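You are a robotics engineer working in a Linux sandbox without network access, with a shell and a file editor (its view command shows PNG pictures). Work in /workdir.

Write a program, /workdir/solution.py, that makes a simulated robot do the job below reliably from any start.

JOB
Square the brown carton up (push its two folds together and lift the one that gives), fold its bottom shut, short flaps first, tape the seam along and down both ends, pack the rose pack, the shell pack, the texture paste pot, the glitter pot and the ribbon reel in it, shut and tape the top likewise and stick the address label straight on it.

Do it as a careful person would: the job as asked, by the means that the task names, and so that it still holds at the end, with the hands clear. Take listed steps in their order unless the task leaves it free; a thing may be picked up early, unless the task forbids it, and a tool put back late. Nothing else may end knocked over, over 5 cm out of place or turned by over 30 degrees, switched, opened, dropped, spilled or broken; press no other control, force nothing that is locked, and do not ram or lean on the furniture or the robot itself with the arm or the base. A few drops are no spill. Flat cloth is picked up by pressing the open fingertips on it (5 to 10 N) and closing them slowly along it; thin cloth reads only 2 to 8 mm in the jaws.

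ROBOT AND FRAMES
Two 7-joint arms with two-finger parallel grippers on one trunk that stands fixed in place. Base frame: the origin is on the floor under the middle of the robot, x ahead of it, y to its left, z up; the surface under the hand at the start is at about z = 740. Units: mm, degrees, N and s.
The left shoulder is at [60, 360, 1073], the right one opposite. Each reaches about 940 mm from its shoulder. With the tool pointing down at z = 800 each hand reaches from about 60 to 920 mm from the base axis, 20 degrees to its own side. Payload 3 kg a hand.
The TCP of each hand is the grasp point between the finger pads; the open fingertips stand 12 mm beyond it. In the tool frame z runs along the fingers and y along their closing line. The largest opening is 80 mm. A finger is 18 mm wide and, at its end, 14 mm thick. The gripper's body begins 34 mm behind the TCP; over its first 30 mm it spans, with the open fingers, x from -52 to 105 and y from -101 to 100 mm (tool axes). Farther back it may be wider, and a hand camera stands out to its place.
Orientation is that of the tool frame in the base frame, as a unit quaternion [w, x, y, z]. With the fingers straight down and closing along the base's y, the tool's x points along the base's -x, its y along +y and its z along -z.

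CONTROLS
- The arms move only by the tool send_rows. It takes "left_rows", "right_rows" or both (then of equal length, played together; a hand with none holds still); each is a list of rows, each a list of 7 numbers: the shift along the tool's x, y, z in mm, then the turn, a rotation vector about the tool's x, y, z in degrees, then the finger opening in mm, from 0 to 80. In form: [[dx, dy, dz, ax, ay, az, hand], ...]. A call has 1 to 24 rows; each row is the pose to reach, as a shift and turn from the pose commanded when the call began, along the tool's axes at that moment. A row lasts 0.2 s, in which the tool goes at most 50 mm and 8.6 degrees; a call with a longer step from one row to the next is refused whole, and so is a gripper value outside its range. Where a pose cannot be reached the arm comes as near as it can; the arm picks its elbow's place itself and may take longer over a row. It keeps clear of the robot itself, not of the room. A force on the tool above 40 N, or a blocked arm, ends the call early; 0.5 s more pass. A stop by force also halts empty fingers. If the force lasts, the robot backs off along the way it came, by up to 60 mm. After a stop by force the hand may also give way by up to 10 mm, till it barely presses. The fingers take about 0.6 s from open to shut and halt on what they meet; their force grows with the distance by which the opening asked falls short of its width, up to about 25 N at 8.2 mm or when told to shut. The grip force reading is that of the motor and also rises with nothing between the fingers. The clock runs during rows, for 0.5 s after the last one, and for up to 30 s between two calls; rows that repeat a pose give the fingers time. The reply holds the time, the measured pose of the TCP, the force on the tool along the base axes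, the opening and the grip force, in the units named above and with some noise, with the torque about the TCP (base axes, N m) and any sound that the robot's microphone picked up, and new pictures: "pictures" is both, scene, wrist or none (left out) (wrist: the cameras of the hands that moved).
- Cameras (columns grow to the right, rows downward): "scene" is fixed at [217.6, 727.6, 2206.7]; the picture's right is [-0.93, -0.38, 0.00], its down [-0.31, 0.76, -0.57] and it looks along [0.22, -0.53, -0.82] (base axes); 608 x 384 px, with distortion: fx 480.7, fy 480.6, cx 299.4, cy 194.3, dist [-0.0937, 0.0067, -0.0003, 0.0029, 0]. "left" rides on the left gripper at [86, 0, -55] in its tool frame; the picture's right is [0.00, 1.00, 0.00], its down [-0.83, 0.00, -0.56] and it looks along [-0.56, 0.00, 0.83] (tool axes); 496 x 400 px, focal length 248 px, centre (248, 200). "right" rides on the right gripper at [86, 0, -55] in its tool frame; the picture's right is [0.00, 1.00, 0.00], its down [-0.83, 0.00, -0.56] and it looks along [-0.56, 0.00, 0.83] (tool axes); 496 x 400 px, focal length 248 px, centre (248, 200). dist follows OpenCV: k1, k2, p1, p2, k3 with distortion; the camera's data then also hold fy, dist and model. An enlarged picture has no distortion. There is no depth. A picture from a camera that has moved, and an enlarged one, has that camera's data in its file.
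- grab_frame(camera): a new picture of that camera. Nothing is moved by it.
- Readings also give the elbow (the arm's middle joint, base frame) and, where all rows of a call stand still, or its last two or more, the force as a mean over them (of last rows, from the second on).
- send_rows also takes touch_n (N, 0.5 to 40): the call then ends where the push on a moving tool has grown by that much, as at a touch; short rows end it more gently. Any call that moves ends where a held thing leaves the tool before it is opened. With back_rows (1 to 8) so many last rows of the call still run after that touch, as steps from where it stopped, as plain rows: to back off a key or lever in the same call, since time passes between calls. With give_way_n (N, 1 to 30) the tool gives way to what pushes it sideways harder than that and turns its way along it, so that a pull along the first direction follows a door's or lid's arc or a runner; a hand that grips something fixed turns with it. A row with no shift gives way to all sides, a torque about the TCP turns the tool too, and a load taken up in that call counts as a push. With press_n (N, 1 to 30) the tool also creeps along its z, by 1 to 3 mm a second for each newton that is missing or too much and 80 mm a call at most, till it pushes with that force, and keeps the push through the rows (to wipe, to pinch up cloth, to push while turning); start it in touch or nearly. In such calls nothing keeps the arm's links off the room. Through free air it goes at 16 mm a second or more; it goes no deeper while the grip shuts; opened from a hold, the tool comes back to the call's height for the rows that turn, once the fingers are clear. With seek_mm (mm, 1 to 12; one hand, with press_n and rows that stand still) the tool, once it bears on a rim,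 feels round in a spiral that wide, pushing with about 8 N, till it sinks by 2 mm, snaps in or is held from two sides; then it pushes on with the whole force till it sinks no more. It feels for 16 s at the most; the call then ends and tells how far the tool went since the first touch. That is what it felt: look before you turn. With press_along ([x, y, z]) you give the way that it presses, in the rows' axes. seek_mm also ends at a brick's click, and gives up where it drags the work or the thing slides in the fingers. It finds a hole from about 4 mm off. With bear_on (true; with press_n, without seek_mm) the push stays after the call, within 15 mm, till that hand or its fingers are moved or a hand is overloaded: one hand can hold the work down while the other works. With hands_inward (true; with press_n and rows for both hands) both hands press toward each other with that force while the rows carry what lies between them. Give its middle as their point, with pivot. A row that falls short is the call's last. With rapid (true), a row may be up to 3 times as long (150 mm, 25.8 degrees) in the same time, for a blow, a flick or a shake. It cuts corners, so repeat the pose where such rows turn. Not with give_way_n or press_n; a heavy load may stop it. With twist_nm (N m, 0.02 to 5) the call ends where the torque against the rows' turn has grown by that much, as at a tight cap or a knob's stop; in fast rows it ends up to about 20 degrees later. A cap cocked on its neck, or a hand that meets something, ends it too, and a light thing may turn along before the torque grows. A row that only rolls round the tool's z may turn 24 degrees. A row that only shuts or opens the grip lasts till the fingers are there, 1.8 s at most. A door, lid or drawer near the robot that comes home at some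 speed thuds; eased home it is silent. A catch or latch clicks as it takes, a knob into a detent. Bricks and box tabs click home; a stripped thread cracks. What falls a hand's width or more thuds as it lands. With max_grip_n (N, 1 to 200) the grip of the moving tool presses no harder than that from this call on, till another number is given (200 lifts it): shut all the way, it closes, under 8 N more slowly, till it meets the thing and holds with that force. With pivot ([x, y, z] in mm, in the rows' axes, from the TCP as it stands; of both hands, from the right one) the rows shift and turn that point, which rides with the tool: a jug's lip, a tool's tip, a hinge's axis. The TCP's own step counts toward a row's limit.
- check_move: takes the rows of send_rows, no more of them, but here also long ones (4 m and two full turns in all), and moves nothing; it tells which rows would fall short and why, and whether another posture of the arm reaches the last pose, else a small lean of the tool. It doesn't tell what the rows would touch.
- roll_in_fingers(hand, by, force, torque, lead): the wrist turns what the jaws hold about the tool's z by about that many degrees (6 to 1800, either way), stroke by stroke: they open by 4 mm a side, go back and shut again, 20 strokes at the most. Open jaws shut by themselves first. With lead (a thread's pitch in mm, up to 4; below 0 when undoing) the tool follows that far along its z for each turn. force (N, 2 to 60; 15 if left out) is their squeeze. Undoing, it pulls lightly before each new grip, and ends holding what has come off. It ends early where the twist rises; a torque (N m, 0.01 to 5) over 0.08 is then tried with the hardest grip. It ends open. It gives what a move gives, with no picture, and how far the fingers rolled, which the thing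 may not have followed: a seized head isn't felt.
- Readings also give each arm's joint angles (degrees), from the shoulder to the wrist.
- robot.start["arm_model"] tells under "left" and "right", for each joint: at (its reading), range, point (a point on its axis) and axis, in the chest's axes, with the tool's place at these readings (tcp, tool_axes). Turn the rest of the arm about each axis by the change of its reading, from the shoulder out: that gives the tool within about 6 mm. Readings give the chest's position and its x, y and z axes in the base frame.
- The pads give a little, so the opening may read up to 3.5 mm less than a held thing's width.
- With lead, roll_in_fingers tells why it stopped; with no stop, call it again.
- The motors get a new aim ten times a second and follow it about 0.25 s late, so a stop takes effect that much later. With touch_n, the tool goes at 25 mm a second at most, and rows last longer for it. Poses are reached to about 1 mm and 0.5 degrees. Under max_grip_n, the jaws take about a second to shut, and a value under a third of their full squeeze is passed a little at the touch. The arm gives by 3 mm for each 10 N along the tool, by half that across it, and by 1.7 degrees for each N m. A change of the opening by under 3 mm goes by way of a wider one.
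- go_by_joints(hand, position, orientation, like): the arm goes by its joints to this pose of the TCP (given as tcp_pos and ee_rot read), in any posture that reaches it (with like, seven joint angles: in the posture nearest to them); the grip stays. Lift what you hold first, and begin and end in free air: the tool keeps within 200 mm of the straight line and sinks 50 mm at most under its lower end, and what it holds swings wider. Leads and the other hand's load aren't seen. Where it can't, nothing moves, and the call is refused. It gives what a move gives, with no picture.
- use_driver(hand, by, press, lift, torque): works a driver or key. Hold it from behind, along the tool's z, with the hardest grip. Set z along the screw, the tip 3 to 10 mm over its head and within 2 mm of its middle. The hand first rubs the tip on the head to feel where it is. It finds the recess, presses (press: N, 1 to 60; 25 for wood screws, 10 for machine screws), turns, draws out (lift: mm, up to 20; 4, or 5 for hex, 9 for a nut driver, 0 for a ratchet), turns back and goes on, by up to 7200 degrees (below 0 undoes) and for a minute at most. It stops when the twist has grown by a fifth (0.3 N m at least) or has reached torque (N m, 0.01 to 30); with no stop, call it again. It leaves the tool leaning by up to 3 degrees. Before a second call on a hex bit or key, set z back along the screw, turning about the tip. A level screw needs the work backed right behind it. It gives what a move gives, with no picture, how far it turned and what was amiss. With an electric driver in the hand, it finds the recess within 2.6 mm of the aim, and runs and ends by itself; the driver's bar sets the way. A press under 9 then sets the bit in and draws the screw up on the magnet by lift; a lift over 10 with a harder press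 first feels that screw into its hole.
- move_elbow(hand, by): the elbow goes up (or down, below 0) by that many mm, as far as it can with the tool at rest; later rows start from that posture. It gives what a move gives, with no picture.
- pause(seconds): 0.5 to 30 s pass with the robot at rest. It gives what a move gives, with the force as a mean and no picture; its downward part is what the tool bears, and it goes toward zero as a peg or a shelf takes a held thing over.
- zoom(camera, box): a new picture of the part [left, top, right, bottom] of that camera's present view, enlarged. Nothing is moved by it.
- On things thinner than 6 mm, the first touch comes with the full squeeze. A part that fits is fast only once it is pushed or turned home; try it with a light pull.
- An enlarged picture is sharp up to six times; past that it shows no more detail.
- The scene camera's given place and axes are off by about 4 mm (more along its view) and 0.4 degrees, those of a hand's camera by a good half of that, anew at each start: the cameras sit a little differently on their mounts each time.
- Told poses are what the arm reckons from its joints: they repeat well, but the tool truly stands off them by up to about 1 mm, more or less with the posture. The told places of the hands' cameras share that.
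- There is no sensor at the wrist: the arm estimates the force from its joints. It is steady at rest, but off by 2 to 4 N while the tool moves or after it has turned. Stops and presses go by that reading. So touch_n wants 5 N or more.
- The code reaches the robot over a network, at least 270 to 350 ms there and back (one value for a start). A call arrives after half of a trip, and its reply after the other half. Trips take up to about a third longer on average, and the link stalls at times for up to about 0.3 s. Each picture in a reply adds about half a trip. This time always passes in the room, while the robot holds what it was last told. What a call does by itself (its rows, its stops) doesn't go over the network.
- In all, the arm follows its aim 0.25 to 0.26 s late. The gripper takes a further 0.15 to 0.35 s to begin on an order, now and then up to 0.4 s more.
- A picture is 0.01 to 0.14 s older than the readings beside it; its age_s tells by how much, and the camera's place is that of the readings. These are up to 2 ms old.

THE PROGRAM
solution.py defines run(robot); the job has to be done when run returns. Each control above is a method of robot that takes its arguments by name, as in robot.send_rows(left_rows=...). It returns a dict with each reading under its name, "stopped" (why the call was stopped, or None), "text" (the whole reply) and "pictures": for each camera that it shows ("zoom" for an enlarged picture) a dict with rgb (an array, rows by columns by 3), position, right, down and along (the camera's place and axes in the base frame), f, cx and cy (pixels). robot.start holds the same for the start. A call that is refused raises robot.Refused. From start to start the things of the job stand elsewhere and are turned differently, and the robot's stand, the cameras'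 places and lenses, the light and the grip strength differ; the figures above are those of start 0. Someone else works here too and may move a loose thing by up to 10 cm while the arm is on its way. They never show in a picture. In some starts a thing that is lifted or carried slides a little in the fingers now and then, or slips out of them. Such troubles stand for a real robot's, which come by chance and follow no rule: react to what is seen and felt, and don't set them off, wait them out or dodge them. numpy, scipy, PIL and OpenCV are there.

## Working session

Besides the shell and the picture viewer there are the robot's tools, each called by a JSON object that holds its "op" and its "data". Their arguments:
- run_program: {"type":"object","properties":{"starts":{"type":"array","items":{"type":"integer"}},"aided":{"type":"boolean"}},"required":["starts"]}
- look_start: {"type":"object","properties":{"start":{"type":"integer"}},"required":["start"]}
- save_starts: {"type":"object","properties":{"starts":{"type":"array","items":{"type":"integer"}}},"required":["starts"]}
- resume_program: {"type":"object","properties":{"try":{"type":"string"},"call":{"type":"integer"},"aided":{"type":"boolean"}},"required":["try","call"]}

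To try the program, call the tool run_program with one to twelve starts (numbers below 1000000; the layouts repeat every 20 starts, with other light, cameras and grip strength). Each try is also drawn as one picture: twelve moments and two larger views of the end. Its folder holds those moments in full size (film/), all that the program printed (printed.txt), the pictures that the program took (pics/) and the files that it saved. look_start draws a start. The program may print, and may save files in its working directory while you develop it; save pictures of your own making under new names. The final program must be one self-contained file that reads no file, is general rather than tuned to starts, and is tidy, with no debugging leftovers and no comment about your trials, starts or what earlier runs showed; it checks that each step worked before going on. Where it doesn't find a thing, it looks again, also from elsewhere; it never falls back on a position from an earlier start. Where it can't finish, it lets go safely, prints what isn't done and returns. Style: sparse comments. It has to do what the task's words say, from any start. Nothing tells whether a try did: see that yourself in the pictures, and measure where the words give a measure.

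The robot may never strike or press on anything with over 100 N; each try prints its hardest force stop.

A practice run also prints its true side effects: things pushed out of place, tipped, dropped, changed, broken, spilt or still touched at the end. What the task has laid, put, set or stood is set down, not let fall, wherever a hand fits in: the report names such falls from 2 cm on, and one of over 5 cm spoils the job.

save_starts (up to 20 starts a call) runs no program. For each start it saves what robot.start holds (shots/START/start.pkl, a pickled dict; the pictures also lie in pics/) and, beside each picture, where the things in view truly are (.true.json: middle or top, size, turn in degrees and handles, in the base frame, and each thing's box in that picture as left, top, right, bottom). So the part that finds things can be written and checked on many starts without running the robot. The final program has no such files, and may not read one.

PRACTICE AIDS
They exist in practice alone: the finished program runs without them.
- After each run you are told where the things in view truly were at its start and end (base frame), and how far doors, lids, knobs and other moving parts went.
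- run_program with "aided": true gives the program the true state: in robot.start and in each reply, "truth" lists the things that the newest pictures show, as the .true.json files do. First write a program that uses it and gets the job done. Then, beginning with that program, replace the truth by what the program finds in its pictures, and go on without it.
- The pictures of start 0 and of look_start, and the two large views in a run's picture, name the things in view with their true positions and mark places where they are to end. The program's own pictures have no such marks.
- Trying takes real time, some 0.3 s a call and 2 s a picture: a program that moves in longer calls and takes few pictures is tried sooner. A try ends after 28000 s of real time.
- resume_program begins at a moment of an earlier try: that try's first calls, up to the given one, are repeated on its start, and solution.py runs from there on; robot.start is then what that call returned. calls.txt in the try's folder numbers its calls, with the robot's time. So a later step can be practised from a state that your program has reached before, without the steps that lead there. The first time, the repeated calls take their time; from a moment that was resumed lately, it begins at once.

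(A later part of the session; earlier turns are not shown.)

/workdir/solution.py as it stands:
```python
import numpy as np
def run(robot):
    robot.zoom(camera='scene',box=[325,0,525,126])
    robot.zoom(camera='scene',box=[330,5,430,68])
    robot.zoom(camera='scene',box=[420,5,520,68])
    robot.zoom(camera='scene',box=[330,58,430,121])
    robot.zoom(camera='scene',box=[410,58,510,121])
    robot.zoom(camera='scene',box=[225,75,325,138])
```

{"op": "run_program", "data": {"starts": [5], "aided": true}}

```text
start 5: the program ran to its end; ended at 3 s after 6 calls; force stops 0; side effects: none; picture: runs/003_start5/film.png
truly, at the start (base frame, mm): rose pack middle [539.0, 110.0, 761.0], turned 93.0 degrees; brown carton inside top [452.0, -285.0, 813.0], turned -84.0 degrees; shell pack middle [532.0, 230.0, 759.0], turned 93.0 degrees; texture paste pot middle [450.0, 86.0, 766.0], turned 93.0 degrees; glitter pot middle [446.0, 166.0, 765.0], turned 93.0 degrees; ribbon reel middle [441.0, 246.0, 759.0], turned 93.0 degrees; address label middle [682.0, 38.0, 815.0], turned -81.0 degrees; brown carton back top flap middle [596.0, -412.0, 751.0], turned to 0.0 degrees (shut 90.0, open 0.0); brown carton back wall middle [510.0, -420.0, 751.0], turned to 178.0 degrees (shut 90.0, open 0.0); label feeder middle [720.0, 44.0, 777.0], turned -81.0 degrees; brown carton back bottom flap middle [424.0, -428.0, 751.0], turned to 0.0 degrees (shut 90.0, open 0.0); brown carton front top flap middle [583.0, -272.0, 742.0], turned to 0.0 degrees (shut 90.0, open 0.0); brown carton left top flap middle [576.0, -243.0, 748.0], turned to 0.0 degrees (shut 90.0, open 0.0); brown carton left wall middle [494.0, -251.0, 748.0], turned to 2.0 degrees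 (shut 90.0, open 0.0); teal tape gun middle [597.0, -630.0, 769.0], turned -9.0 degrees; brown carton front bottom flap middle [411.0, -289.0, 742.0], turned to 0.0 degrees (shut 90.0, open 0.0)
truly, at the end (base frame, mm): rose pack middle [539.0, 110.0, 761.0], turned 93.0 degrees; brown carton inside top [452.0, -285.0, 813.0], turned -84.0 degrees; shell pack middle [532.0, 230.0, 759.0], turned 93.0 degrees; texture paste pot middle [450.0, 86.0, 766.0], turned 93.0 degrees; glitter pot middle [446.0, 166.0, 765.0], turned 93.0 degrees; ribbon reel middle [441.0, 246.0, 759.0], turned 93.0 degrees; address label middle [682.0, 38.0, 815.0], turned -81.0 degrees; brown carton back top flap middle [596.0, -412.0, 751.0], turned to 0.0 degrees (shut 90.0, open 0.0); brown carton back wall middle [510.0, -420.0, 751.0], turned to 178.0 degrees (shut 90.0, open 0.0); label feeder middle [720.0, 44.0, 777.0], turned -81.0 degrees; brown carton back bottom flap middle [424.0, -428.0, 751.0], turned to 0.0 degrees (shut 90.0, open 0.0); brown carton front top flap middle [583.0, -272.0, 742.0], turned to 0.0 degrees (shut 90.0, open 0.0); brown carton left top flap middle [576.0, -243.0, 748.0], turned to 0.0 degrees (shut 90.0, open 0.0); brown carton left wall middle [494.0, -251.0, 748.0], turned to 2.0 degrees (shut 90.0, open 0.0); teal tape gun middle [597.0, -630.0, 769.0], turned -9.0 degrees; brown carton front bottom flap middle [411.0, -289.0, 742.0], turned to 0.0 degrees (shut 90.0, open 0.0)
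truly, parts that move: brown carton back top flap turns from 90 (shut) to 0 (open) degrees: 0 at the start, 0 to 0 on the way, 0 at the end; brown carton back wall turns from 90 (shut) to 0 (open) degrees: 178 at the start, 178 to 178 on the way, 178 at the end; brown carton back bottom flap turns from 90 (shut) to 0 (open) degrees: 0 at the start, 0 to 0 on the way, 0 at the end; brown carton front top flap turns from 90 (shut) to 0 (open) degrees: 0 at the start, 0 to 0 on the way, 0 at the end; brown carton left top flap turns from 90 (shut) to 0 (open) degrees: 0 at the start, 0 to 0 on the way, 0 at the end; brown carton left wall turns from 90 (shut) to 0 (open) degrees: 2 at the start, 2 to 2 on the way, 2 at the end; brown carton front bottom flap turns from 90 (shut) to 0 (open) degrees: 0 at the start, 0 to 0 on the way, 0 at the end
```

```bash
cd /workdir; ls -R runs/003_start5; cat runs/003_start5/calls.txt; python3 -c "
from PIL import Image
import glob
fs=sorted(glob.glob('runs/003_start5/pics/*zoom*.png'))
ims=[Image.open(f) for f in fs]
print([i.size for i in ims])
w,h=ims[0].size
M=Image.new('RGB',(w*2,h*3))
for i,im in enumerate([ims[k] for k in (1,2,3,4,0,5)]): M.paste(im,((i%2)*w,(i//2)*h))
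M.save('w/a.png')"
```

```text
runs/003_start5:
calls.txt
film
film.png
pics
printed.txt
solution.py

runs/003_start5/film:
00_0s.png
01_0s.png
02_0s.png
03_0s.png
04_0s.png
05_0s.png
06_3s.png
07_3s.png
08_3s.png
09_3s.png
10_3s.png
11_3s.png

runs/003_start5/pics:
000_left.json
000_left.png
000_right.json
000_right.png
000_scene.json
000_scene.png
001_zoom.json
001_zoom.png
002_zoom.json
002_zoom.png
003_zoom.json
003_zoom.png
004_zoom.json
004_zoom.png
005_zoom.json
005_zoom.png
006_zoom.json
006_zoom.png
1 0.2 s zoom
2 0.7 s zoom
3 1.2 s zoom
4 1.6 s zoom
5 2.1 s zoom
6 2.5 s zoom
[(608, 384), (608, 384), (608, 384), (608, 384), (608, 384), (608, 384)]
```

View /workdir/w/a.png

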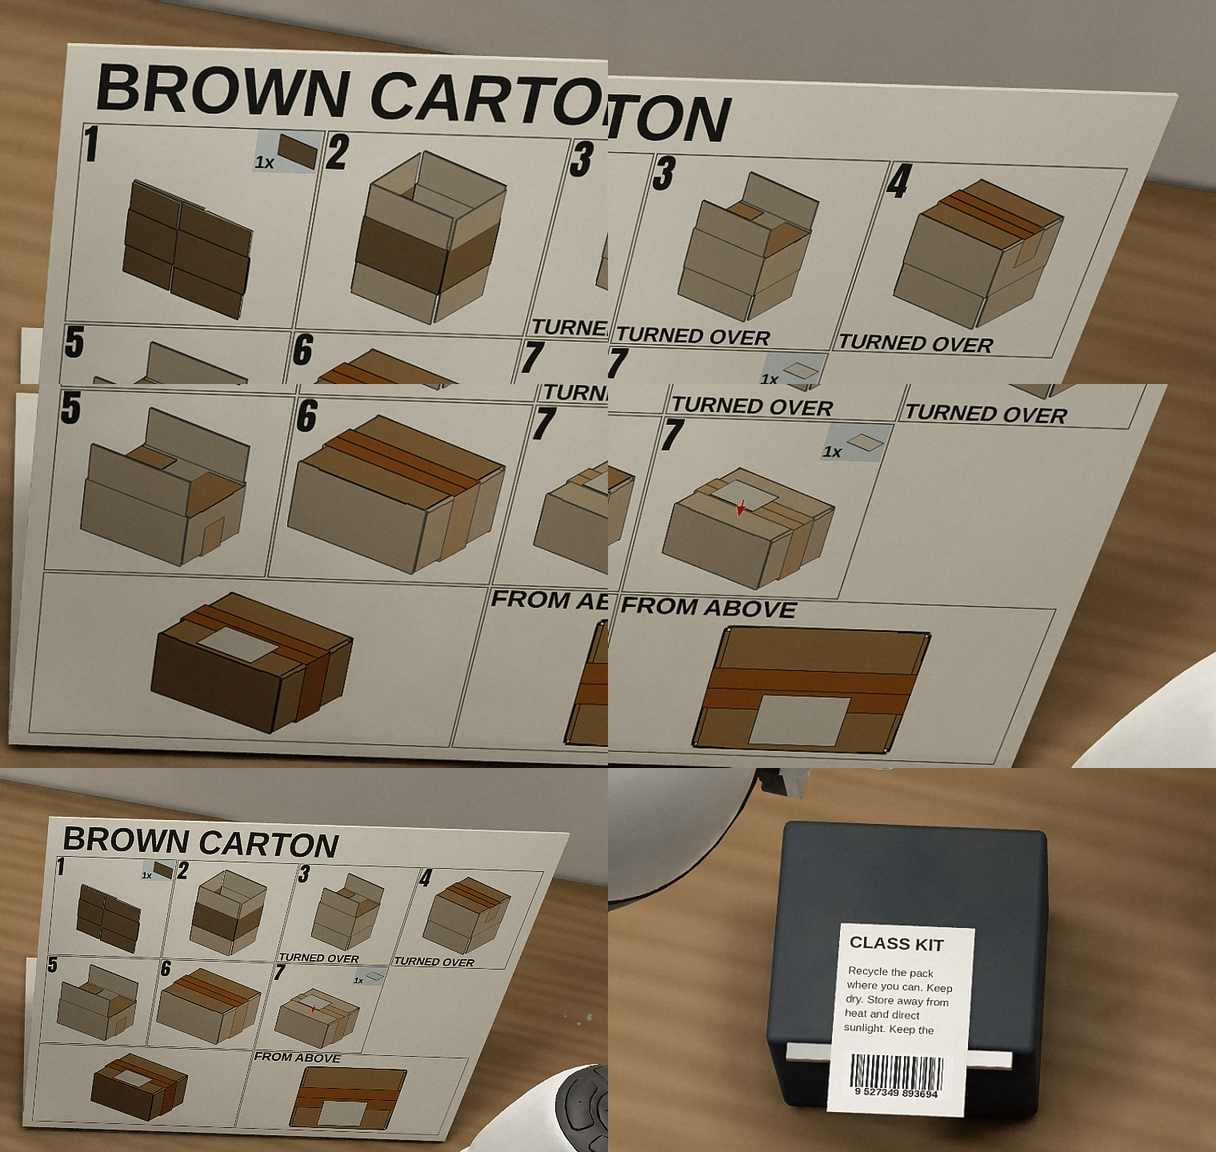

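```bash
cd /workdir; mkdir -p src; cat > src/core.py <<'E'
import numpy as np
import cv2
from scipy.spatial.transform import Rotation as Rot

X, Y, Z = np.eye(3)
HANDS = ('left', 'right')


def vec(*a):
    return np.array(a, float)


def unit(v):
    v = np.asarray(v, float)
    return v / np.linalg.norm(v)


def turn(axis, deg):
    return Rot.from_rotvec(unit(axis) * np.radians(deg)).as_matrix()


def rotvec(R):
    return np.degrees(Rot.from_matrix(R).as_rotvec())


def tool(z, x):
    """Tool axes with the fingers along z and the camera's side toward x."""
    z = unit(z)
    x = unit(np.asarray(x, float) - z * np.dot(x, z))
    return np.column_stack([x, np.cross(z, x), z])


def quat(R):
    q = Rot.from_matrix(R).as_quat()
    return [float(q[3]), float(q[0]), float(q[1]), float(q[2])]


DOWN = tool(-Z, -X)


class Arms:
    def __init__(self, robot):
        self.robot = robot
        self.last = robot.start
        self.aim = {h: self.pose(h) for h in HANDS}
        self.grip = {h: 80.0 if self.width(h) > 78 else self.width(h) for h in HANDS}

    def pose(self, h):
        w, x, y, z = self.last[h + '_ee_rot']
        return np.array(self.last[h + '_tcp_pos'], float), Rot.from_quat([x, y, z, w]).as_matrix()

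    def pos(self, h):
        return self.pose(h)[0]

    def force(self, h):
        return np.array(self.last[h + '_force'], float)

    def width(self, h):
        return float(self.last[h + '_grip_width'])

    def joints(self, h):
        return np.array(self.last[h + '_joint angles'], float)

    def play(self, tracks, **opts):
        """tracks: hand -> list of (position, axes, opening), one for each row."""
        n = len(next(iter(tracks.values())))
        for a in range(0, n, 24):
            args = {}
            for h, track in tracks.items():
                p0, R0 = self.aim[h]
                args[h + '_rows'] = [[*map(float, R0.T @ (p - p0)), *map(float, rotvec(R0.T @ R)), float(g)]
                                     for p, R, g in track[a:a + 24]]
            self.last = self.robot.send_rows(**args, **opts)
            for h, track in tracks.items():
                p, R, g = track[a:a + 24][-1]
                self.aim[h], self.grip[h] = (p, R), g
            if self.last['stopped'] or any(k in opts for k in ('press_n', 'give_way_n')):
                for h in tracks:
                    self.aim[h] = self.pose(h)
            if self.last['stopped']:
                return self.last['stopped']
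        return None

    def path(self, ways, speed=200.0, spin=40.0, hold=0, **opts):
        """ways: hand -> waypoints (position, axes, opening; None keeps it), passed at the same moments."""
        now = {h: (*self.aim[h], self.grip[h]) for h in ways}
        tracks = {h: [] for h in ways}
        for k in range(len(next(iter(ways.values())))):
            nxt = {}
            for h, way in ways.items():
                w = tuple(way[k]) + (None,) * (3 - len(way[k]))
                nxt[h] = tuple(a if b is None else np.asarray(b, float) for a, b in zip(now[h], w))
            n = 1
            for h in ways:
                n = max(n, int(np.ceil(np.linalg.norm(nxt[h][0] - now[h][0]) / (0.2 * speed) - 1e-6)),
                        int(np.ceil(np.linalg.norm(rotvec(now[h][1].T @ nxt[h][1])) / (0.2 * spin) - 1e-6)))
            for h in ways:
                (p0, R0, _), (p1, R1, g) = now[h], nxt[h]
                r = Rot.from_matrix(R0.T @ R1).as_rotvec()
                tracks[h] += [(p0 + (p1 - p0) * i / n, R0 @ Rot.from_rotvec(r * i / n).as_matrix(), float(g))
                              for i in range(1, n + 1)]
            now = nxt
        for h in ways:
            tracks[h] += [tracks[h][-1]] * hold
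        return self.play(tracks, **opts)

    def move(self, h, p=None, R=None, grip=None, **opts):
        return self.path({h: [(p, R, grip)]}, **opts)

    def jump(self, h, p, R, like=None):
        extra = {} if like is None else {'like': [float(a) for a in like]}
        self.last = self.robot.go_by_joints(hand=h, position=[float(a) for a in p], orientation=quat(R), **extra)
        self.aim[h] = self.pose(h)
        return self.last['stopped']
E
cat > src/dbg.py <<'E'

from PIL import Image
import pickle
np.set_printoptions(precision=1, suppress=True, linewidth=200)
def show(A, tag=''):
    s = tag + ' t=%.0f' % A.last['time']
    for h in HANDS:
        s += ' | %s p%s F%s w%.1f q%s' % (h[0], A.pos(h), A.force(h), A.width(h), A.joints(h).round().astype(int))
    print(s, A.last['stopped'] or '')
def truth(rep, pat=''):
    t = rep.get('truth')
    if isinstance(t, dict): t = t.get('things', t)
    for x in (t or []):
        if isinstance(x, dict) and pat in x['name']:
            print('   ', {k: v for k, v in x.items() if k not in ('box', 'moves', 'shut_open')})
E
cat > mk.sh <<'E'
#!/bin/bash
# usage: mk.sh parts... ; reads the tail from stdin
cd /workdir; ( for p in "$@"; do cat src/$p.py; echo; done; cat ) > solution.py; python3 -m py_compile solution.py
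E
chmod +x mk.sh
cat > mont.py <<'E'
import sys,glob
from PIL import Image, ImageDraw
out='w/a.png'; cols=3; sc=1.0
fs=[]
for a in sys.argv[1:]:
    if a.startswith('-c'): cols=int(a[2:])
    elif a.startswith('-s'): sc=float(a[2:])
    elif a.startswith('-o'): out=a[2:]
    else: fs.append(a)
ims=[Image.open(f).convert('RGB') for f in fs]
ims=[i.resize((int(i.width*sc),int(i.height*sc)),Image.LANCZOS) for i in ims]
w=max(i.width for i in ims);h=max(i.height for i in ims)
cols=min(cols,len(ims))
M=Image.new('RGB',(w*cols,h*((len(ims)+cols-1)//cols)))
d=ImageDraw.Draw(M)
for i,im in enumerate(ims):
    M.paste(im,((i%cols)*w,(i//cols)*h)); d.text(((i%cols)*w+3,(i//cols)*h+3),fs[i].split('/')[-1][:-4],fill=(255,0,0))
M.save(out); print(M.size)
E
./mk.sh core dbg <<'E'
def campose(eye, target, up):
    along=unit(target-eye); right=unit(np.cross(along,up)); down=np.cross(along,right)
    C=np.column_stack([right,down,along]); Ct=np.column_stack([[0,1,0],[-0.827,0,-0.562],[-0.562,0,0.827]])
    R=Rot.from_matrix(C@Ct.T).as_matrix()
    return eye-R@vec(86,0,-55),R
def run(robot):
    A=Arms(robot)
    print(robot.start['truth'] if isinstance(robot.start['truth'],str) else type(robot.start['truth']))
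    G=vec(620,-630,769)
    for eye,up in [(G+vec(-60,0,300),-X),(G+vec(-200,0,220),-X),(G+vec(0,200,200),Y),(G+vec(0,-150,220),-Y),(G+vec(130,0,220),-X)]:
        p,R=campose(eye,G,up)
        print(A.move('right',p,R)); show(A)
        r=robot.grab_frame(camera='right'); truth(r,'gun')
    print(r['text'])
E
```

```text
(no output)
```

{"op": "run_program", "data": {"starts": [5], "aided": true}}

```text
start 5: the program ran to its end; ended at 16 s after 10 calls; force stops 0; side effects: none; picture: runs/004_start5/film.png
truly, at the start (base frame, mm): rose pack middle [539.0, 110.0, 761.0], turned 93.0 degrees; brown carton inside top [452.0, -285.0, 813.0], turned -84.0 degrees; shell pack middle [532.0, 230.0, 759.0], turned 93.0 degrees; texture paste pot middle [450.0, 86.0, 766.0], turned 93.0 degrees; glitter pot middle [446.0, 166.0, 765.0], turned 93.0 degrees; ribbon reel middle [441.0, 246.0, 759.0], turned 93.0 degrees; address label middle [682.0, 38.0, 815.0], turned -81.0 degrees; brown carton back top flap middle [596.0, -412.0, 751.0], turned to 0.0 degrees (shut 90.0, open 0.0); brown carton back wall middle [510.0, -420.0, 751.0], turned to 178.0 degrees (shut 90.0, open 0.0); label feeder middle [720.0, 44.0, 777.0], turned -81.0 degrees; brown carton back bottom flap middle [424.0, -428.0, 751.0], turned to 0.0 degrees (shut 90.0, open 0.0); brown carton front top flap middle [583.0, -272.0, 742.0], turned to 0.0 degrees (shut 90.0, open 0.0); brown carton left top flap middle [576.0, -243.0, 748.0], turned to 0.0 degrees (shut 90.0, open 0.0); brown carton left wall middle [494.0, -251.0, 748.0], turned to 2.0 degrees (shut 90.0, open 0.0); teal tape gun middle [597.0, -630.0, 769.0], turned -9.0 degrees; brown carton front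 bottom flap middle [411.0, -289.0, 742.0], turned to 0.0 degrees (shut 90.0, open 0.0)
truly, at the end (base frame, mm): rose pack middle [539.0, 110.0, 761.0], turned 93.0 degrees; shell pack middle [532.0, 230.0, 759.0], turned 93.0 degrees; texture paste pot middle [450.0, 86.0, 766.0], turned 93.0 degrees; glitter pot middle [446.0, 166.0, 765.0], turned 93.0 degrees; ribbon reel middle [441.0, 246.0, 759.0], turned 93.0 degrees; address label middle [682.0, 38.0, 815.0], turned -81.0 degrees; teal tape gun middle [597.0, -630.0, 769.0], turned -9.0 degrees; brown carton right top flap middle [595.0, -442.0, 744.0], turned to -0.0 degrees (shut 90.0, open 0.0); label feeder middle [720.0, 44.0, 777.0], turned -81.0 degrees; brown carton right wall middle [513.0, -450.0, 744.0], turned to 2.0 degrees (shut 90.0, open 0.0); brown carton back top flap middle [596.0, -412.0, 751.0], turned to 0.0 degrees (shut 90.0, open 0.0); brown carton back wall middle [510.0, -420.0, 751.0], turned to 178.0 degrees (shut 90.0, open 0.0); brown carton right bottom flap middle [431.0, -458.0, 744.0], turned to -0.0 degrees (shut 90.0, open 0.0); brown carton back bottom flap middle [424.0, -428.0, 751.0], turned to 0.0 degrees (shut 90.0, open 0.0); order board middle [491.0, 168.0, 743.0], turned 93.0 degrees; brown carton front top flap middle [583.0, -272.0, 742.0], turned to 0.0 degrees (shut 90.0, open 0.0)
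truly, parts that move: brown carton back top flap turns from 90 (shut) to 0 (open) degrees: 0 at the start, 0 to 0 on the way, 0 at the end; brown carton back wall turns from 90 (shut) to 0 (open) degrees: 178 at the start, 178 to 178 on the way, 178 at the end; brown carton back bottom flap turns from 90 (shut) to 0 (open) degrees: 0 at the start, 0 to 0 on the way, 0 at the end; brown carton front top flap turns from 90 (shut) to 0 (open) degrees: 0 at the start, 0 to 0 on the way, 0 at the end; brown carton left top flap turns from 90 (shut) to 0 (open) degrees: 0 at the start, 0 to 0 on the way, 0 at the end; brown carton left wall turns from 90 (shut) to 0 (open) degrees: 2 at the start, 2 to 2 on the way, 2 at the end; brown carton front bottom flap turns from 90 (shut) to 0 (open) degrees: 0 at the start, 0 to 0 on the way, 0 at the end; brown carton right top flap turns from 90 (shut) to 0 (open) degrees: -0 at the start, -0 to -0 on the way, -0 at the end
<class 'list'>
None
 t=3 | l p[ 676.8  112.2 1026.9] F[0.9 0.7 1.1] w80.1 q[18 22  4 94 -2 63 23] | r p[ 618.1 -629.5  985.4] F[-2.3 -0.3  1.5] w80.1 q[-17  30  -8  86  -5  85 -23] 
    {'name': 'teal tape gun', 'centre': [597.0, -630.0, 769.0], 'size': [307.0, 125.0, 58.0], 'yaw': -9.0, 'tilt': 0, 'foot_top_z': [740.0, 798.0], 'handles': [[502.0, -633.0, 769.0]]}
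None
 t=5 | l p[ 676.6  111.8 1026.3] F[-0.2 -1.3 -0.9] w80.1 q[18 22  4 94 -2 63 23] | r p[ 513.1 -629.4  947.1] F[2.7 1.  1.1] w80.1 q[-23   4  -8 136   8  34 -38] 
    {'name': 'teal tape gun', 'centre': [597.0, -630.0, 769.0], 'size': [307.0, 125.0, 58.0], 'yaw': -9.0, 'tilt': 0, 'foot_top_z': [740.0, 798.0], 'handles': [[502.0, -633.0, 769.0]]}
None
 t=9 | l p[ 676.5  112.2 1026.7] F[0.8 0.1 0.8] w80.1 q[18 22  4 94 -2 63 23] | r p[ 620.4 -525.5  930.5] F[0.2 2.6 4. ] w80.1 q[ -2  16 -13 121 -11  41  84] 
    {'name': 'teal tape gun', 'centre': [597.0, -630.0, 769.0], 'size': [307.0, 125.0, 58.0], 'yaw': -9.0, 'tilt': 0, 'foot_top_z': [740.0, 798.0], 'handles': [[502.0, -633.0, 769.0]]}
None
 t=14 | l p[ 676.6  112.2 1026.8] F[-0.3 -0.2  0.7] w80.1 q[18 22  4 94 -2 63 23] | r p[ 620.9 -611.1  933.2] F[0.8 4.5 4.2] w80.1 q[  39   99 -103  103   88  103  119] 
    {'name': 'teal tape gun', 'centre': [597.0, -630.0, 769.0], 'size': [307.0, 125.0, 58.0], 'yaw': -9.0, 'tilt': 0, 'foot_top_z': [740.0, 798.0], 'handles': [[502.0, -633.0, 769.0]]}
None
 t=15 | l p[ 676.5  112.6 1026.8] F[-0.8  0.2  0.8] w80.1 q[18 22  4 94 -2 63 23] | r p[ 617.8 -611.   933.1] F[1.  3.7 3.4] w80.1 q[  40   99 -103  104   88  102  118] 
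    {'name': 'teal tape gun', 'centre': [597.0, -630.0, 769.0], 'size': [307.0, 125.0, 58.0], 'yaw': -9.0, 'tilt': 0, 'foot_top_z': [740.0, 798.0], 'handles': [[502.0, -633.0, 769.0]]}
taken
```

```bash
cd /workdir; ls runs/004_start5/pics | grep png; python3 mont.py -c2 -s1.6 runs/004_start5/pics/00[1-4]_right.png
```

```text
000_left.png
000_right.png
000_scene.png
002_right.png
004_right.png
007_right.png
010_right.png
012_right.png
(1586, 640)
```

View /workdir/w/a.png

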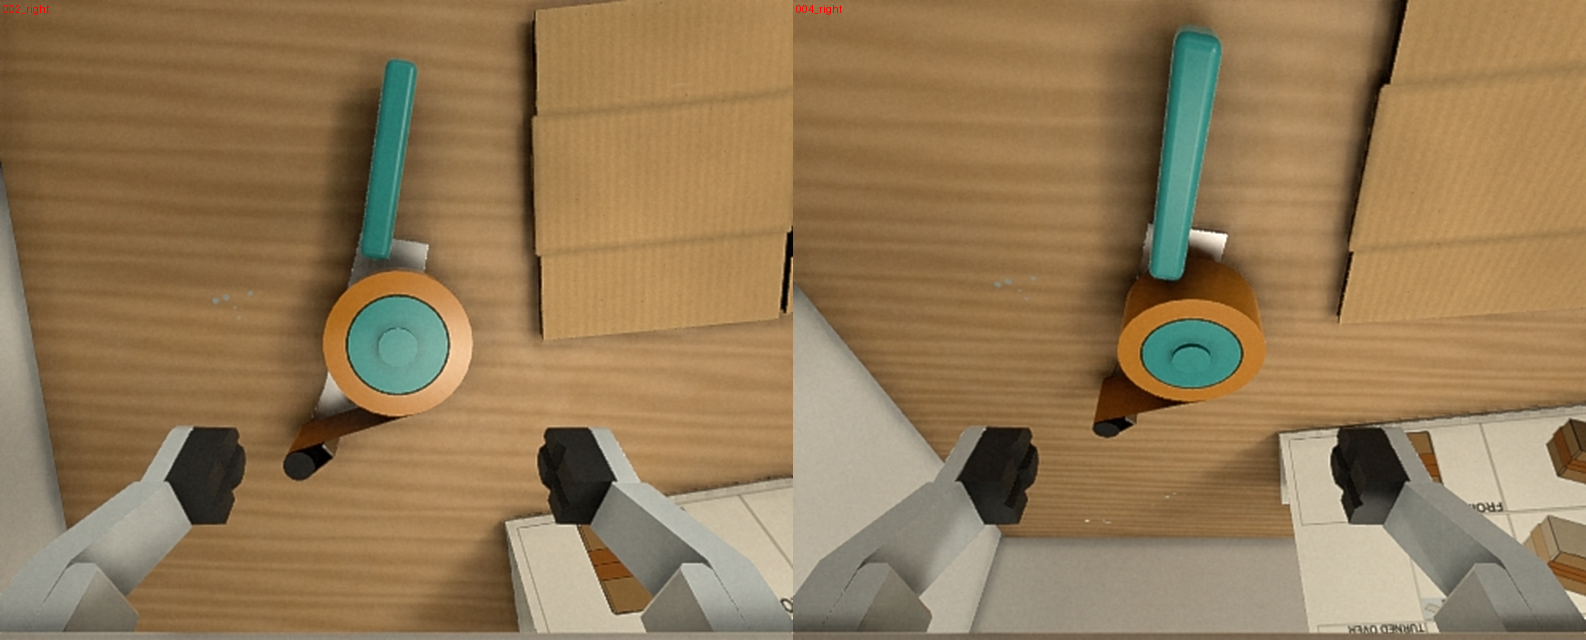

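```bash
cd /workdir; cat >> src/dbg.py <<'E'
import sys
_log = open('log.txt', 'w')
def print(*a):
    _log.write(' '.join(str(x) for x in a) + '\n'); _log.flush()
def campose(eye, target, up):
    along=unit(target-eye); right=unit(np.cross(along,up)); down=np.cross(along,right)
    C=np.column_stack([right,down,along]); Ct=np.column_stack([[0,1,0],[-0.827,0,-0.562],[-0.562,0,0.827]])
    R=Rot.from_matrix(C@Ct.T).as_matrix()
    return eye-R@vec(86,0,-55),R
def dproj(pic,P):
    d=np.asarray(P,float)-np.array(pic['position'])
    z=d@np.array(pic['along'])
    return np.array([pic['cx']+pic['f']*(d@np.array(pic['right']))/z, pic['cy']+pic['f']*(d@np.array(pic['down']))/z]),z
def keep(pic,name):
    Image.fromarray(np.asarray(pic['rgb'])).save(name+'.png'); pickle.dump(pic,open(name+'.pkl','wb'))
def zoomat(A,cam,P,size,name):
    if cam=='scene': pic=A.scene0; W,H=608,384
    else:
        p,R=A.pose(cam); W,H=496,400
        pic=dict(position=p+R@vec(86,0,-55),right=R@Y,down=R@vec(-0.827,0,-0.562),along=R@vec(-0.562,0,0.827),f=248,cx=248,cy=200)
    (u,v),z=dproj(pic,P); hh=min(size/2*pic['f']/z,H/2); hw=hh*W/H
    u=np.clip(u,hw,W-hw); v=np.clip(v,hh,H-hh)
    r=A.robot.zoom(camera=cam,box=[int(u-hw),int(v-hh),int(u+hw),int(v+hh)])
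    keep(r['pictures']['zoom'],name); return r
def snap(A,cam,name):
    r=A.robot.grab_frame(camera=cam); keep(r['pictures'][cam],name)
    if cam=='scene': A.scene0=r['pictures'][cam]
    return r
E
./mk.sh core dbg <<'E'
def run(robot):
    A=Arms(robot)
    G=vec(620,-630,769)
    H=vec(735,-690,769)
    p,R=campose(vec(600,-650,1100),vec(600,-650,740),-X); A.move('right',p,R)
    zoomat(A,'right',vec(600,-650,769),340,'a0')
    p,R=campose(vec(680,-690,1080),vec(735,-690,740),-X); A.move('right',p,R); show(A)
    zoomat(A,'right',H,110,'a1')
    R=turn(Z,-6)@DOWN
    A.move('right',vec(502,-633,850),R); A.move('right',vec(502,-633,769),R,speed=100); show(A)
    A.move('right',grip=0,hold=3); show(A); print(A.last['text'])
    A.move('right',vec(502,-633,1000),R); show(A)
    R=turn(Z,60)@R
    A.move('right',vec(400,-250,1000),R); show(A)
    head=vec(400,-250,1000)+turn(Z,60)@(H-vec(502,-633,769))
    print(head)
    p,R2=campose(head+vec(0,0,200),head,-X); A.move('left',p,R2); show(A)
    snap(A,'left','b0');truth(zoomat(A,'left',head,100,'b1'),'gun')
    p,R2=campose(head+vec(0,200,120),head,Z); A.move('left',p,R2); show(A)
    snap(A,'left','b2');zoomat(A,'left',head,100,'b3');zoomat(A,'left',vec(400,-250,1050),250,'b4')
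    ax=turn(Z,54)@X
    for k,a in enumerate((-50,50)):
        Q=turn(ax,a); A.move('right',None,Q@R); show(A)
        zoomat(A,'left',vec(400,-250,1000)+Q@(head-vec(400,-250,1000)),100,'c%d'%k)
E
```

```text
(no output)
```

{"op": "run_program", "data": {"starts": [5], "aided": true}}

```text
start 5: the program ran to its end; ended at 34 s after 20 calls; force stops 0; side effects: none; picture: runs/005_start5/film.png
truly, at the start (base frame, mm): rose pack middle [539.0, 110.0, 761.0], turned 93.0 degrees; brown carton inside top [452.0, -285.0, 813.0], turned -84.0 degrees; shell pack middle [532.0, 230.0, 759.0], turned 93.0 degrees; texture paste pot middle [450.0, 86.0, 766.0], turned 93.0 degrees; glitter pot middle [446.0, 166.0, 765.0], turned 93.0 degrees; ribbon reel middle [441.0, 246.0, 759.0], turned 93.0 degrees; address label middle [682.0, 38.0, 815.0], turned -81.0 degrees; brown carton back top flap middle [596.0, -412.0, 751.0], turned to 0.0 degrees (shut 90.0, open 0.0); brown carton back wall middle [510.0, -420.0, 751.0], turned to 178.0 degrees (shut 90.0, open 0.0); label feeder middle [720.0, 44.0, 777.0], turned -81.0 degrees; brown carton back bottom flap middle [424.0, -428.0, 751.0], turned to 0.0 degrees (shut 90.0, open 0.0); brown carton front top flap middle [583.0, -272.0, 742.0], turned to 0.0 degrees (shut 90.0, open 0.0); brown carton left top flap middle [576.0, -243.0, 748.0], turned to 0.0 degrees (shut 90.0, open 0.0); brown carton left wall middle [494.0, -251.0, 748.0], turned to 2.0 degrees (shut 90.0, open 0.0); teal tape gun middle [597.0, -630.0, 769.0], turned -9.0 degrees; brown carton front bottom flap middle [411.0, -289.0, 742.0], turned to 0.0 degrees (shut 90.0, open 0.0)
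truly, at the end (base frame, mm): brown carton middle [497.0, -281.0, 742.0], turned -84.0 degrees; rose pack middle [539.0, 110.0, 761.0], turned 93.0 degrees; brown carton inside top [452.0, -285.0, 813.0], turned -84.0 degrees; shell pack middle [532.0, 230.0, 759.0], turned 93.0 degrees; texture paste pot middle [450.0, 86.0, 766.0], turned 93.0 degrees; glitter pot middle [446.0, 166.0, 765.0], turned 93.0 degrees; ribbon reel middle [441.0, 246.0, 759.0], turned 93.0 degrees; address label middle [682.0, 38.0, 815.0], turned -81.0 degrees; label feeder middle [720.0, 44.0, 777.0], turned -81.0 degrees; order board middle [491.0, 168.0, 743.0], turned 93.0 degrees; brown carton left bottom flap middle [412.0, -259.0, 748.0], turned to 0.0 degrees (shut 90.0, open 0.0); brown carton front bottom flap middle [411.0, -289.0, 742.0], turned to 0.0 degrees (shut 90.0, open 0.0); brown carton left wall middle [494.0, -251.0, 748.0], turned to 2.0 degrees (shut 90.0, open 0.0); brown carton back bottom flap middle [424.0, -428.0, 751.0], turned to 0.0 degrees (shut 90.0, open 0.0); brown carton left top flap middle [576.0, -243.0, 748.0], turned to 0.0 degrees (shut 90.0, open 0.0); brown carton front top flap middle [583.0, -272.0, 742.0], turned to 0.0 degrees (shut 90.0, open 0.0)
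truly, parts that move: brown carton back top flap turns from 90 (shut) to 0 (open) degrees: 0 at the start, 0 to 0 on the way, 0 at the end; brown carton back wall turns from 90 (shut) to 0 (open) degrees: 178 at the start, 178 to 178 on the way, 178 at the end; brown carton back bottom flap turns from 90 (shut) to 0 (open) degrees: 0 at the start, 0 to 0 on the way, 0 at the end; brown carton front top flap turns from 90 (shut) to 0 (open) degrees: 0 at the start, 0 to 0 on the way, 0 at the end; brown carton left top flap turns from 90 (shut) to 0 (open) degrees: 0 at the start, 0 to 0 on the way, 0 at the end; brown carton left wall turns from 90 (shut) to 0 (open) degrees: 2 at the start, 2 to 2 on the way, 2 at the end; brown carton front bottom flap turns from 90 (shut) to 0 (open) degrees: 0 at the start, 0 to 0 on the way, 0 at the end; brown carton right top flap turns from 90 (shut) to 0 (open) degrees: -0 at the start, -0 to -0 on the way, -0 at the end
```

```bash
cd /workdir; cat > last.sh <<'E'
ls -d /workdir/runs/* | sort | tail -1
E
chmod +x last.sh; D=$(./last.sh); ls $D; cat $D/log.txt; python3 mont.py -c3 -s1.2 $D/[abc][0-9].png
```

```text
a0.pkl
a0.png
a1.pkl
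a1.png
b0.pkl
b0.png
b1.pkl
b1.png
b2.pkl
b2.png
b3.pkl
b3.png
b4.pkl
b4.png
c0.pkl
c0.png
c1.pkl
c1.png
calls.txt
film
film.png
log.txt
pics
printed.txt
solution.py
 t=4 | l p[ 676.7  112.3 1026.9] F[-1.5  0.3 -0.4] w80.1 q[18 22  4 94 -2 63 23] | r p[ 673.4 -664.5 1001.1] F[-1.4  3.7  0.2] w80.1 q[-20  65  -8  25  -6 119 -27] 
 t=10 | l p[ 676.7  112.6 1027. ] F[ 0.4 -0.7 -0.1] w80.1 q[18 22  4 94 -2 63 23] | r p[ 419.1 -607.7  801.5] F[0.  1.  1.6] w80.1 q[-20  17 -12 145   1  23 -27] 
 t=12 | l p[ 676.7  112.5 1026.9] F[-0.1 -0.4  0.3] w80.1 q[18 22  4 94 -2 63 23] | r p[ 419.  -607.5  801.5] F[0.3 1.1 1.1] w0.0 q[-20  16 -12 146   1  23 -27] 
time: 12.4
left_tcp_pos: [676.7, 112.5, 1026.9]
left_ee_rot: [0.0, 0.0, 1.0, 0.0]
left_force: [-0.1, -0.4, 0.3]
left_mean force: [0.19, -0.7, 0.42]
left_wrist_torque: [-0.04, 0.09, -0.11]
left_grip_width: 80.1
left_grip_force: 0.1
left_joint angles: [18.2, 22.4, 4.3, 94.5, -1.8, 63.1, 23.0]
left_elbow: [245.1, 293.2, 1334.0]
right_tcp_pos: [419.0, -607.5, 801.5]
right_ee_rot: [-0.053, 0.052, 0.997, -0.003]
right_force: [0.3, 1.1, 1.1]
right_mean force: [0.27, 1.09, 1.11]
right_wrist_torque: [-0.14, -0.03, 0.06]
right_grip_width: 0.0
right_grip_force: 21.7
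right_joint angles: [-20.5, 16.5, -12.4, 145.5, 0.7, 23.4, -27.3]
right_elbow: [209.8, -435.0, 1353.1]
right joints allow a turn about the tool's z of: [190.0, -220.0]
chest position: [0.0, -0.1, 1073.3]
chest axes: [[1.0, 0.0, 0.0], [0.0, 1.0, 0.0], [0.0, 0.0, 1.0]]
 t=14 | l p[ 676.8  112.3 1026.8] F[-0.4 -0.1  0.1] w80.1 q[18 22  4 94 -2 63 23] | r p[ 442.7 -607.5 1031.1] F[-0.7  0.8  0.9] w0.0 q[-18 -11 -14 135  -6  60 -22] 
 t=17 | l p[ 676.6  112.5 1026.9] F[0.7 0.5 0.7] w80.1 q[18 22  4 94 -2 63 23] | r p[ 340.8 -224.7 1042.1] F[-1.9 -2.6 -1.5] w0.0 q[ 15 -39   9 157   8  67 -36] 
[ 565.9  -76.7 1000. ]
 t=20 | l p[ 620.6  -33.1 1087.1] F[-0.5 -1.1  0.6] w80.1 q[ 27  56  11  28   6 118  37] | r p[ 340.8 -224.8 1042.2] F[-1.9 -0.1 -1.6] w0.0 q[ 15 -39   9 157   8  67 -36] 
 t=24 | l p[ 589.7  107.  1013.5] F[-0.4 -0.3  0.7] w80.1 q[-15  23  22 123  91  83  28] | r p[ 340.9 -224.7 1042.1] F[-1.8  0.6 -0.7] w0.0 q[ 15 -39   9 157   8  67 -36] 
 t=29 | l p[ 589.5  106.7 1013.7] F[-1.3 -0.1  1.8] w80.1 q[-15  23  22 123  91  83  28] | r p[ 340.9 -224.6 1042.2] F[-1.7 -1.  -0.4] w0.0 q[ 10 -57  41 172 -15  47  -8] 
 t=33 | l p[ 589.4  106.7 1013.9] F[-0.1  0.8  1.4] w80.1 q[-15  23  22 123  91  83  28] | r p[ 341.3 -224.6 1042.2] F[0.5 1.1 2.1] w0.0 q[ 18 -13 -12 142  30  97 -55] 
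(1785, 1440)
```

View /workdir/w/a.png

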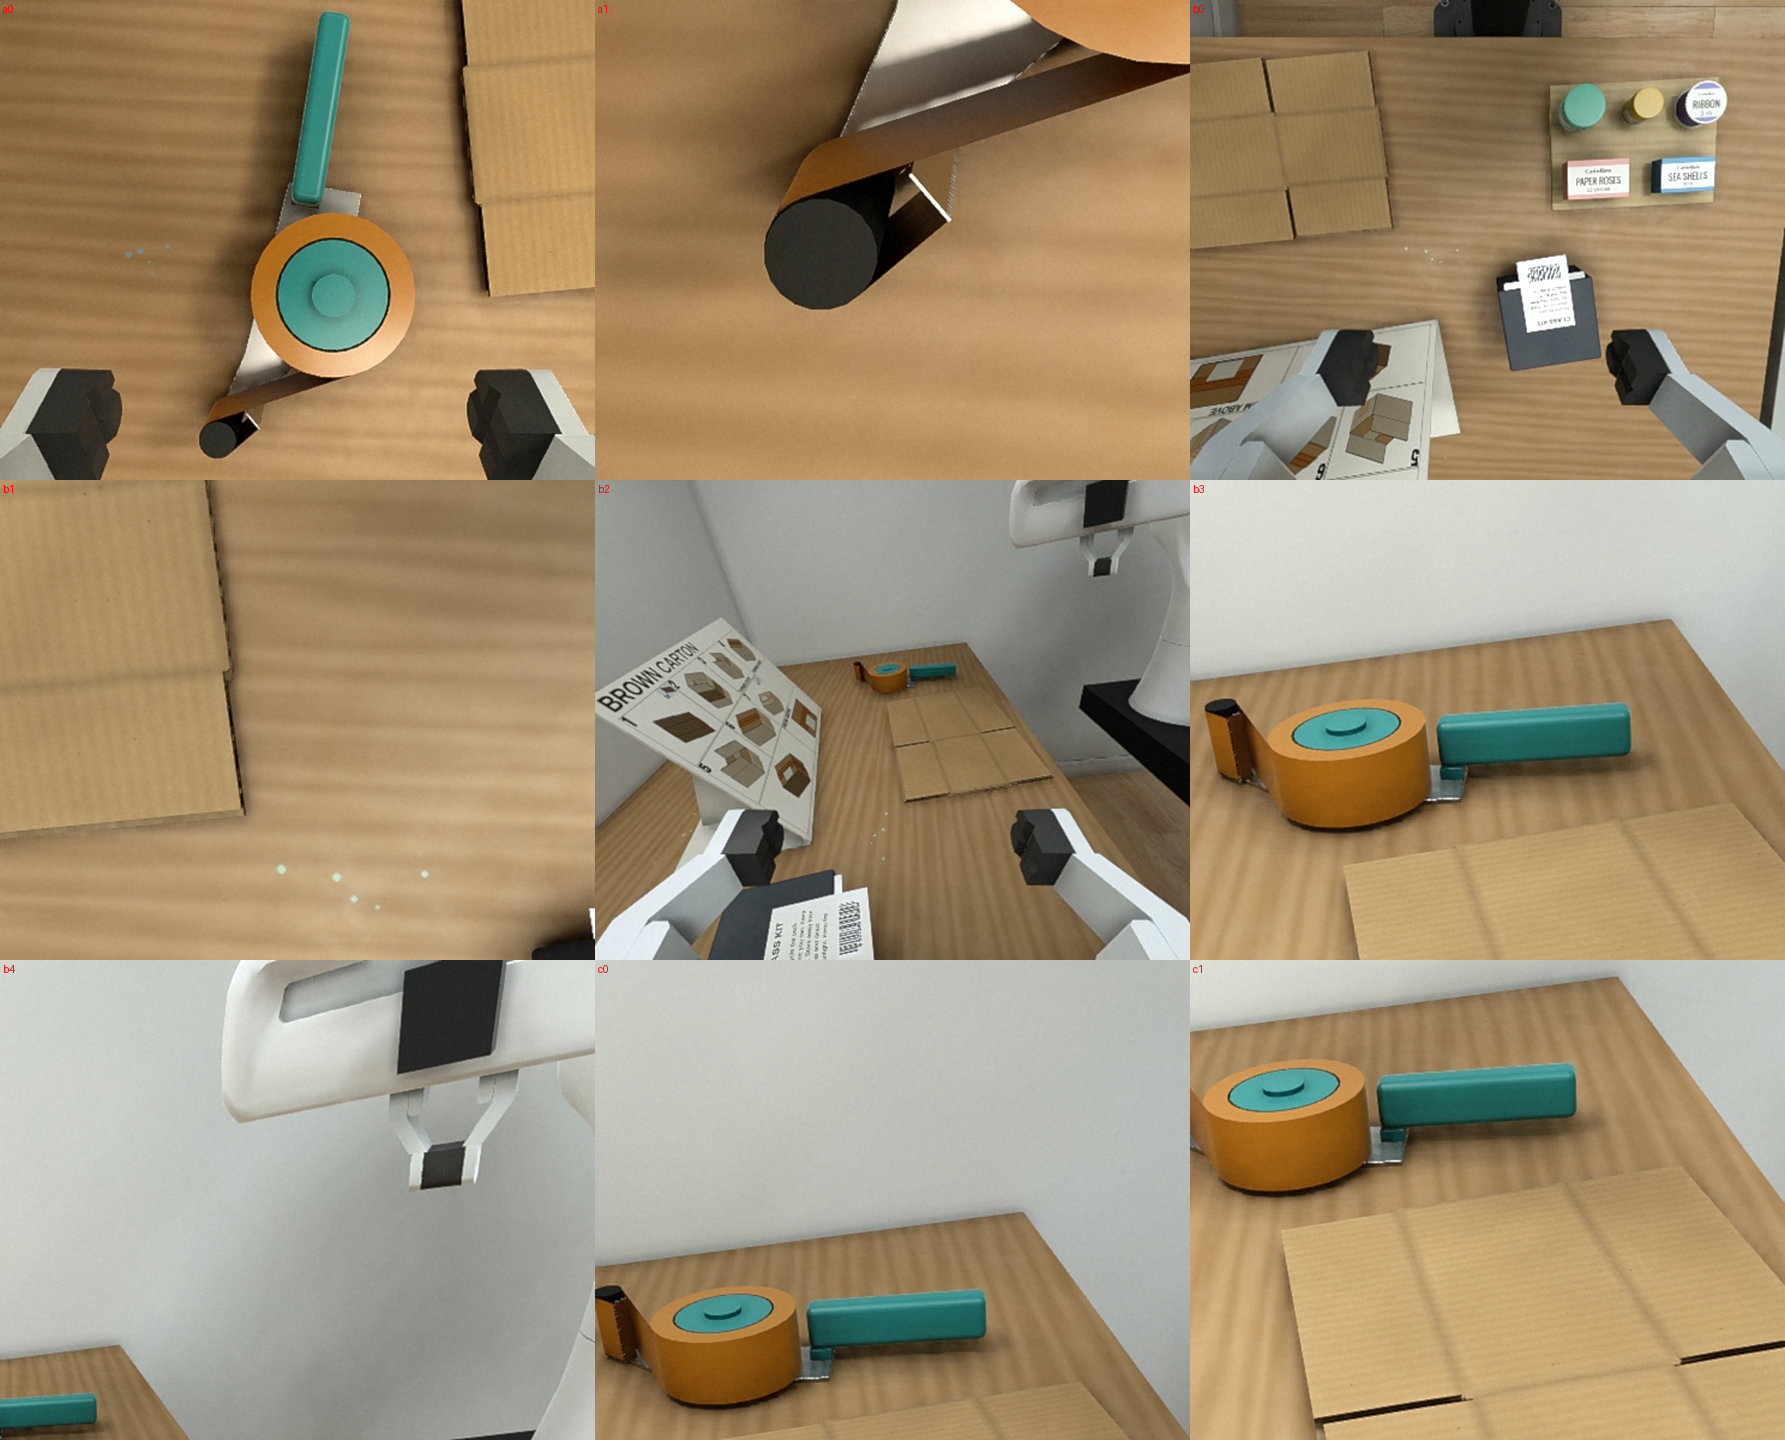

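```bash
cd /workdir; python3 - <<'E'
import re
s=open('src/core.py').read()
s=s.replace("""            if self.last['stopped'] or any(k in opts for k in ('press_n', 'give_way_n')):
                for h in tracks:
                    self.aim[h] = self.pose(h)
            if self.last['stopped']:
                return self.last['stopped']
""","""            why = self.last['stopped']
            if not why and any(np.linalg.norm(self.pos(h) - self.aim[h][0]) > 12 for h in tracks) and not any(k in opts for k in ('press_n', 'give_way_n')):
                why = 'fell short'
            if why or any(k in opts for k in ('press_n', 'give_way_n')):
                for h in tracks:
                    self.aim[h] = self.pose(h)
            note(self.last)
            if why:
                return why
""")
open('src/core.py','w').write(s)
E
cat >> src/dbg.py <<'E'
_std=('time','left_tcp','left_ee','left_force','left_mean','left_wrist','left_grip','left_joint','left_elbow','right_tcp','right_ee','right_force','right_mean','right_wrist','right_grip','right_joint','right_elbow','chest','left joints allow','right joints allow')
def note(rep):
    for l in rep['text'].split('\n'):
        if l and not l.startswith(_std): print('   note:',l[:300])
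def angles(rep):
    t=rep.get('truth') or []
    s=' '.join('%s=%.0f'%(''.join(w[0] if w!='back' else 'k' for w in x['name'].split()[2:]),x['now']) for x in sorted(t,key=lambda x:x['name'][::-1]) if 'now' in x)
    for x in t:
        if x['name'] in('brown carton','brown carton inside'): s+=' | %s %s y%s t%s'%(x['name'][6:],x.get('centre',x.get('top')),x['yaw'],x.get('tilt'))
    print('   ',s)
E
cat > src/kin.py <<'E'


class Chain:
    """Forward and inverse kinematics of one arm, in the base frame."""

    def __init__(self, start, hand):
        m = start['arm_model'][hand]
        C, c = np.array(start['chest axes'], float).T, np.array(start['chest position'], float)
        self.at = np.array(m['at'], float)
        self.lo, self.hi = np.array(m['range'], float).T
        self.points = np.array(m['point'], float) @ C.T + c
        self.axes = np.array([unit(C @ np.array(a)) for a in m['axis']])
        self.tcp = C @ np.array(m['tcp'], float) + c
        self.R = Rot.from_matrix(C @ np.array(m['tool_axes'], float).T).as_matrix()

    def forward(self, q):
        turns = Rot.from_rotvec(self.axes * np.radians(q - self.at)[:, None]).as_matrix()
        R, t = np.eye(3), np.zeros(3)
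        points, axes = np.zeros((7, 3)), np.zeros((7, 3))
        for i in range(7):
            points[i], axes[i] = R @ self.points[i] + t, R @ self.axes[i]
            R = R @ turns[i]
            t = points[i] - R @ self.points[i]
        return R @ self.tcp + t, R @ self.R, points, axes

    def inverse(self, p, R, q, rounds=40, ease=0.0):
        q = np.array(q, float)
        mid, half = (self.lo + self.hi) / 2, (self.hi - self.lo) / 2
        for k in range(rounds):
            p1, R1, points, axes = self.forward(q)
            err = np.r_[(p - p1) / 300, Rot.from_matrix(R @ R1.T).as_rotvec()]
            size = np.linalg.norm(err)
            easing = ease and k < rounds - 6
            if size < 2e-3 and not easing:
                return q
            J = np.r_[np.cross(axes, p1 - points).T / 300, axes.T]
            Ji = J.T @ np.linalg.inv(J @ J.T + 2e-3 * np.eye(6))
            dq = Ji @ (err * min(1, 0.5 / max(size, 1e-9)))
            if easing:
                dq -= ease * (np.eye(7) - Ji @ J) @ (((q - mid) / half) ** 5)
            q = np.clip(q + np.degrees(dq), self.lo + 2, self.hi - 2)
        return None
E
./mk.sh core dbg <<'E'
def run(robot):
    A=Arms(robot); A.scene0=robot.start['pictures']['scene']
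    c=vec(518,-141,740); e1=turn(Z,-89)@X; up=np.cross(Z,e1)
    RL=tool(-Z*np.cos(0.7)+e1*np.sin(0.7),-e1) ; 
    RL=tool(-Z*np.cos(0.7)+e1*np.sin(0.7),e1)
    RL=tool(-Z*np.cos(0.35)+e1*np.sin(0.35),-e1)
    RR=tool(-Z,e1)
    pl=c-e1*118+Z*17; pr=c+e1*262+Z*14
    A.path({'left':[(pl+Z*150,RL,0),(pl+Z*30,RL,0)],'right':[(pr+Z*150,RR,0),(pr+Z*30,RR,0)]}); show(A)
    print(A.move('left',pl-Z*10,touch_n=5,speed=25)); show(A)
    A.move('left',A.pos('left')+Z*2)
    print(A.move('right',pr-Z*10,touch_n=5,speed=25)); show(A)
    A.move('right',A.pos('right')+Z*2)
    angles(zoomat(A,'scene',c+e1*50+Z*50,350,'a0'))
    print(A.move('right',A.pos('right')-e1*40,touch_n=6,speed=15)); show(A)
    angles(zoomat(A,'scene',c+e1*50+Z*50,350,'a1'))
    p0=A.pos('right'); 
    for k,th in enumerate((15,30,50,70,90)):
        t=np.radians(th)
        print(A.move('right',p0+e1*140*(np.cos(t)-1)+Z*(140*np.sin(t)-5-th/9),speed=50,hold=2)); show(A)
        angles(zoomat(A,'scene',c+e1*50+Z*50,350,'b%d'%k))
    A.move('right',A.pos('right')+e1*100,speed=50,hold=2); show(A)
    angles(zoomat(A,'scene',c+e1*50+Z*50,350,'c0'))
    robot.pause(seconds=10)
    angles(zoomat(A,'scene',c+e1*50+Z*50,350,'c1'))
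E
cat > v.sh <<'E'
#!/bin/bash
cd /workdir; D=$(./last.sh); cat $D/log.txt; ls $D/[a-z][0-9]*.png >/dev/null 2>&1 && python3 mont.py "$@" $D/[a-z][0-9]*.png
E
chmod +x v.sh
```

```text
(no output)
```

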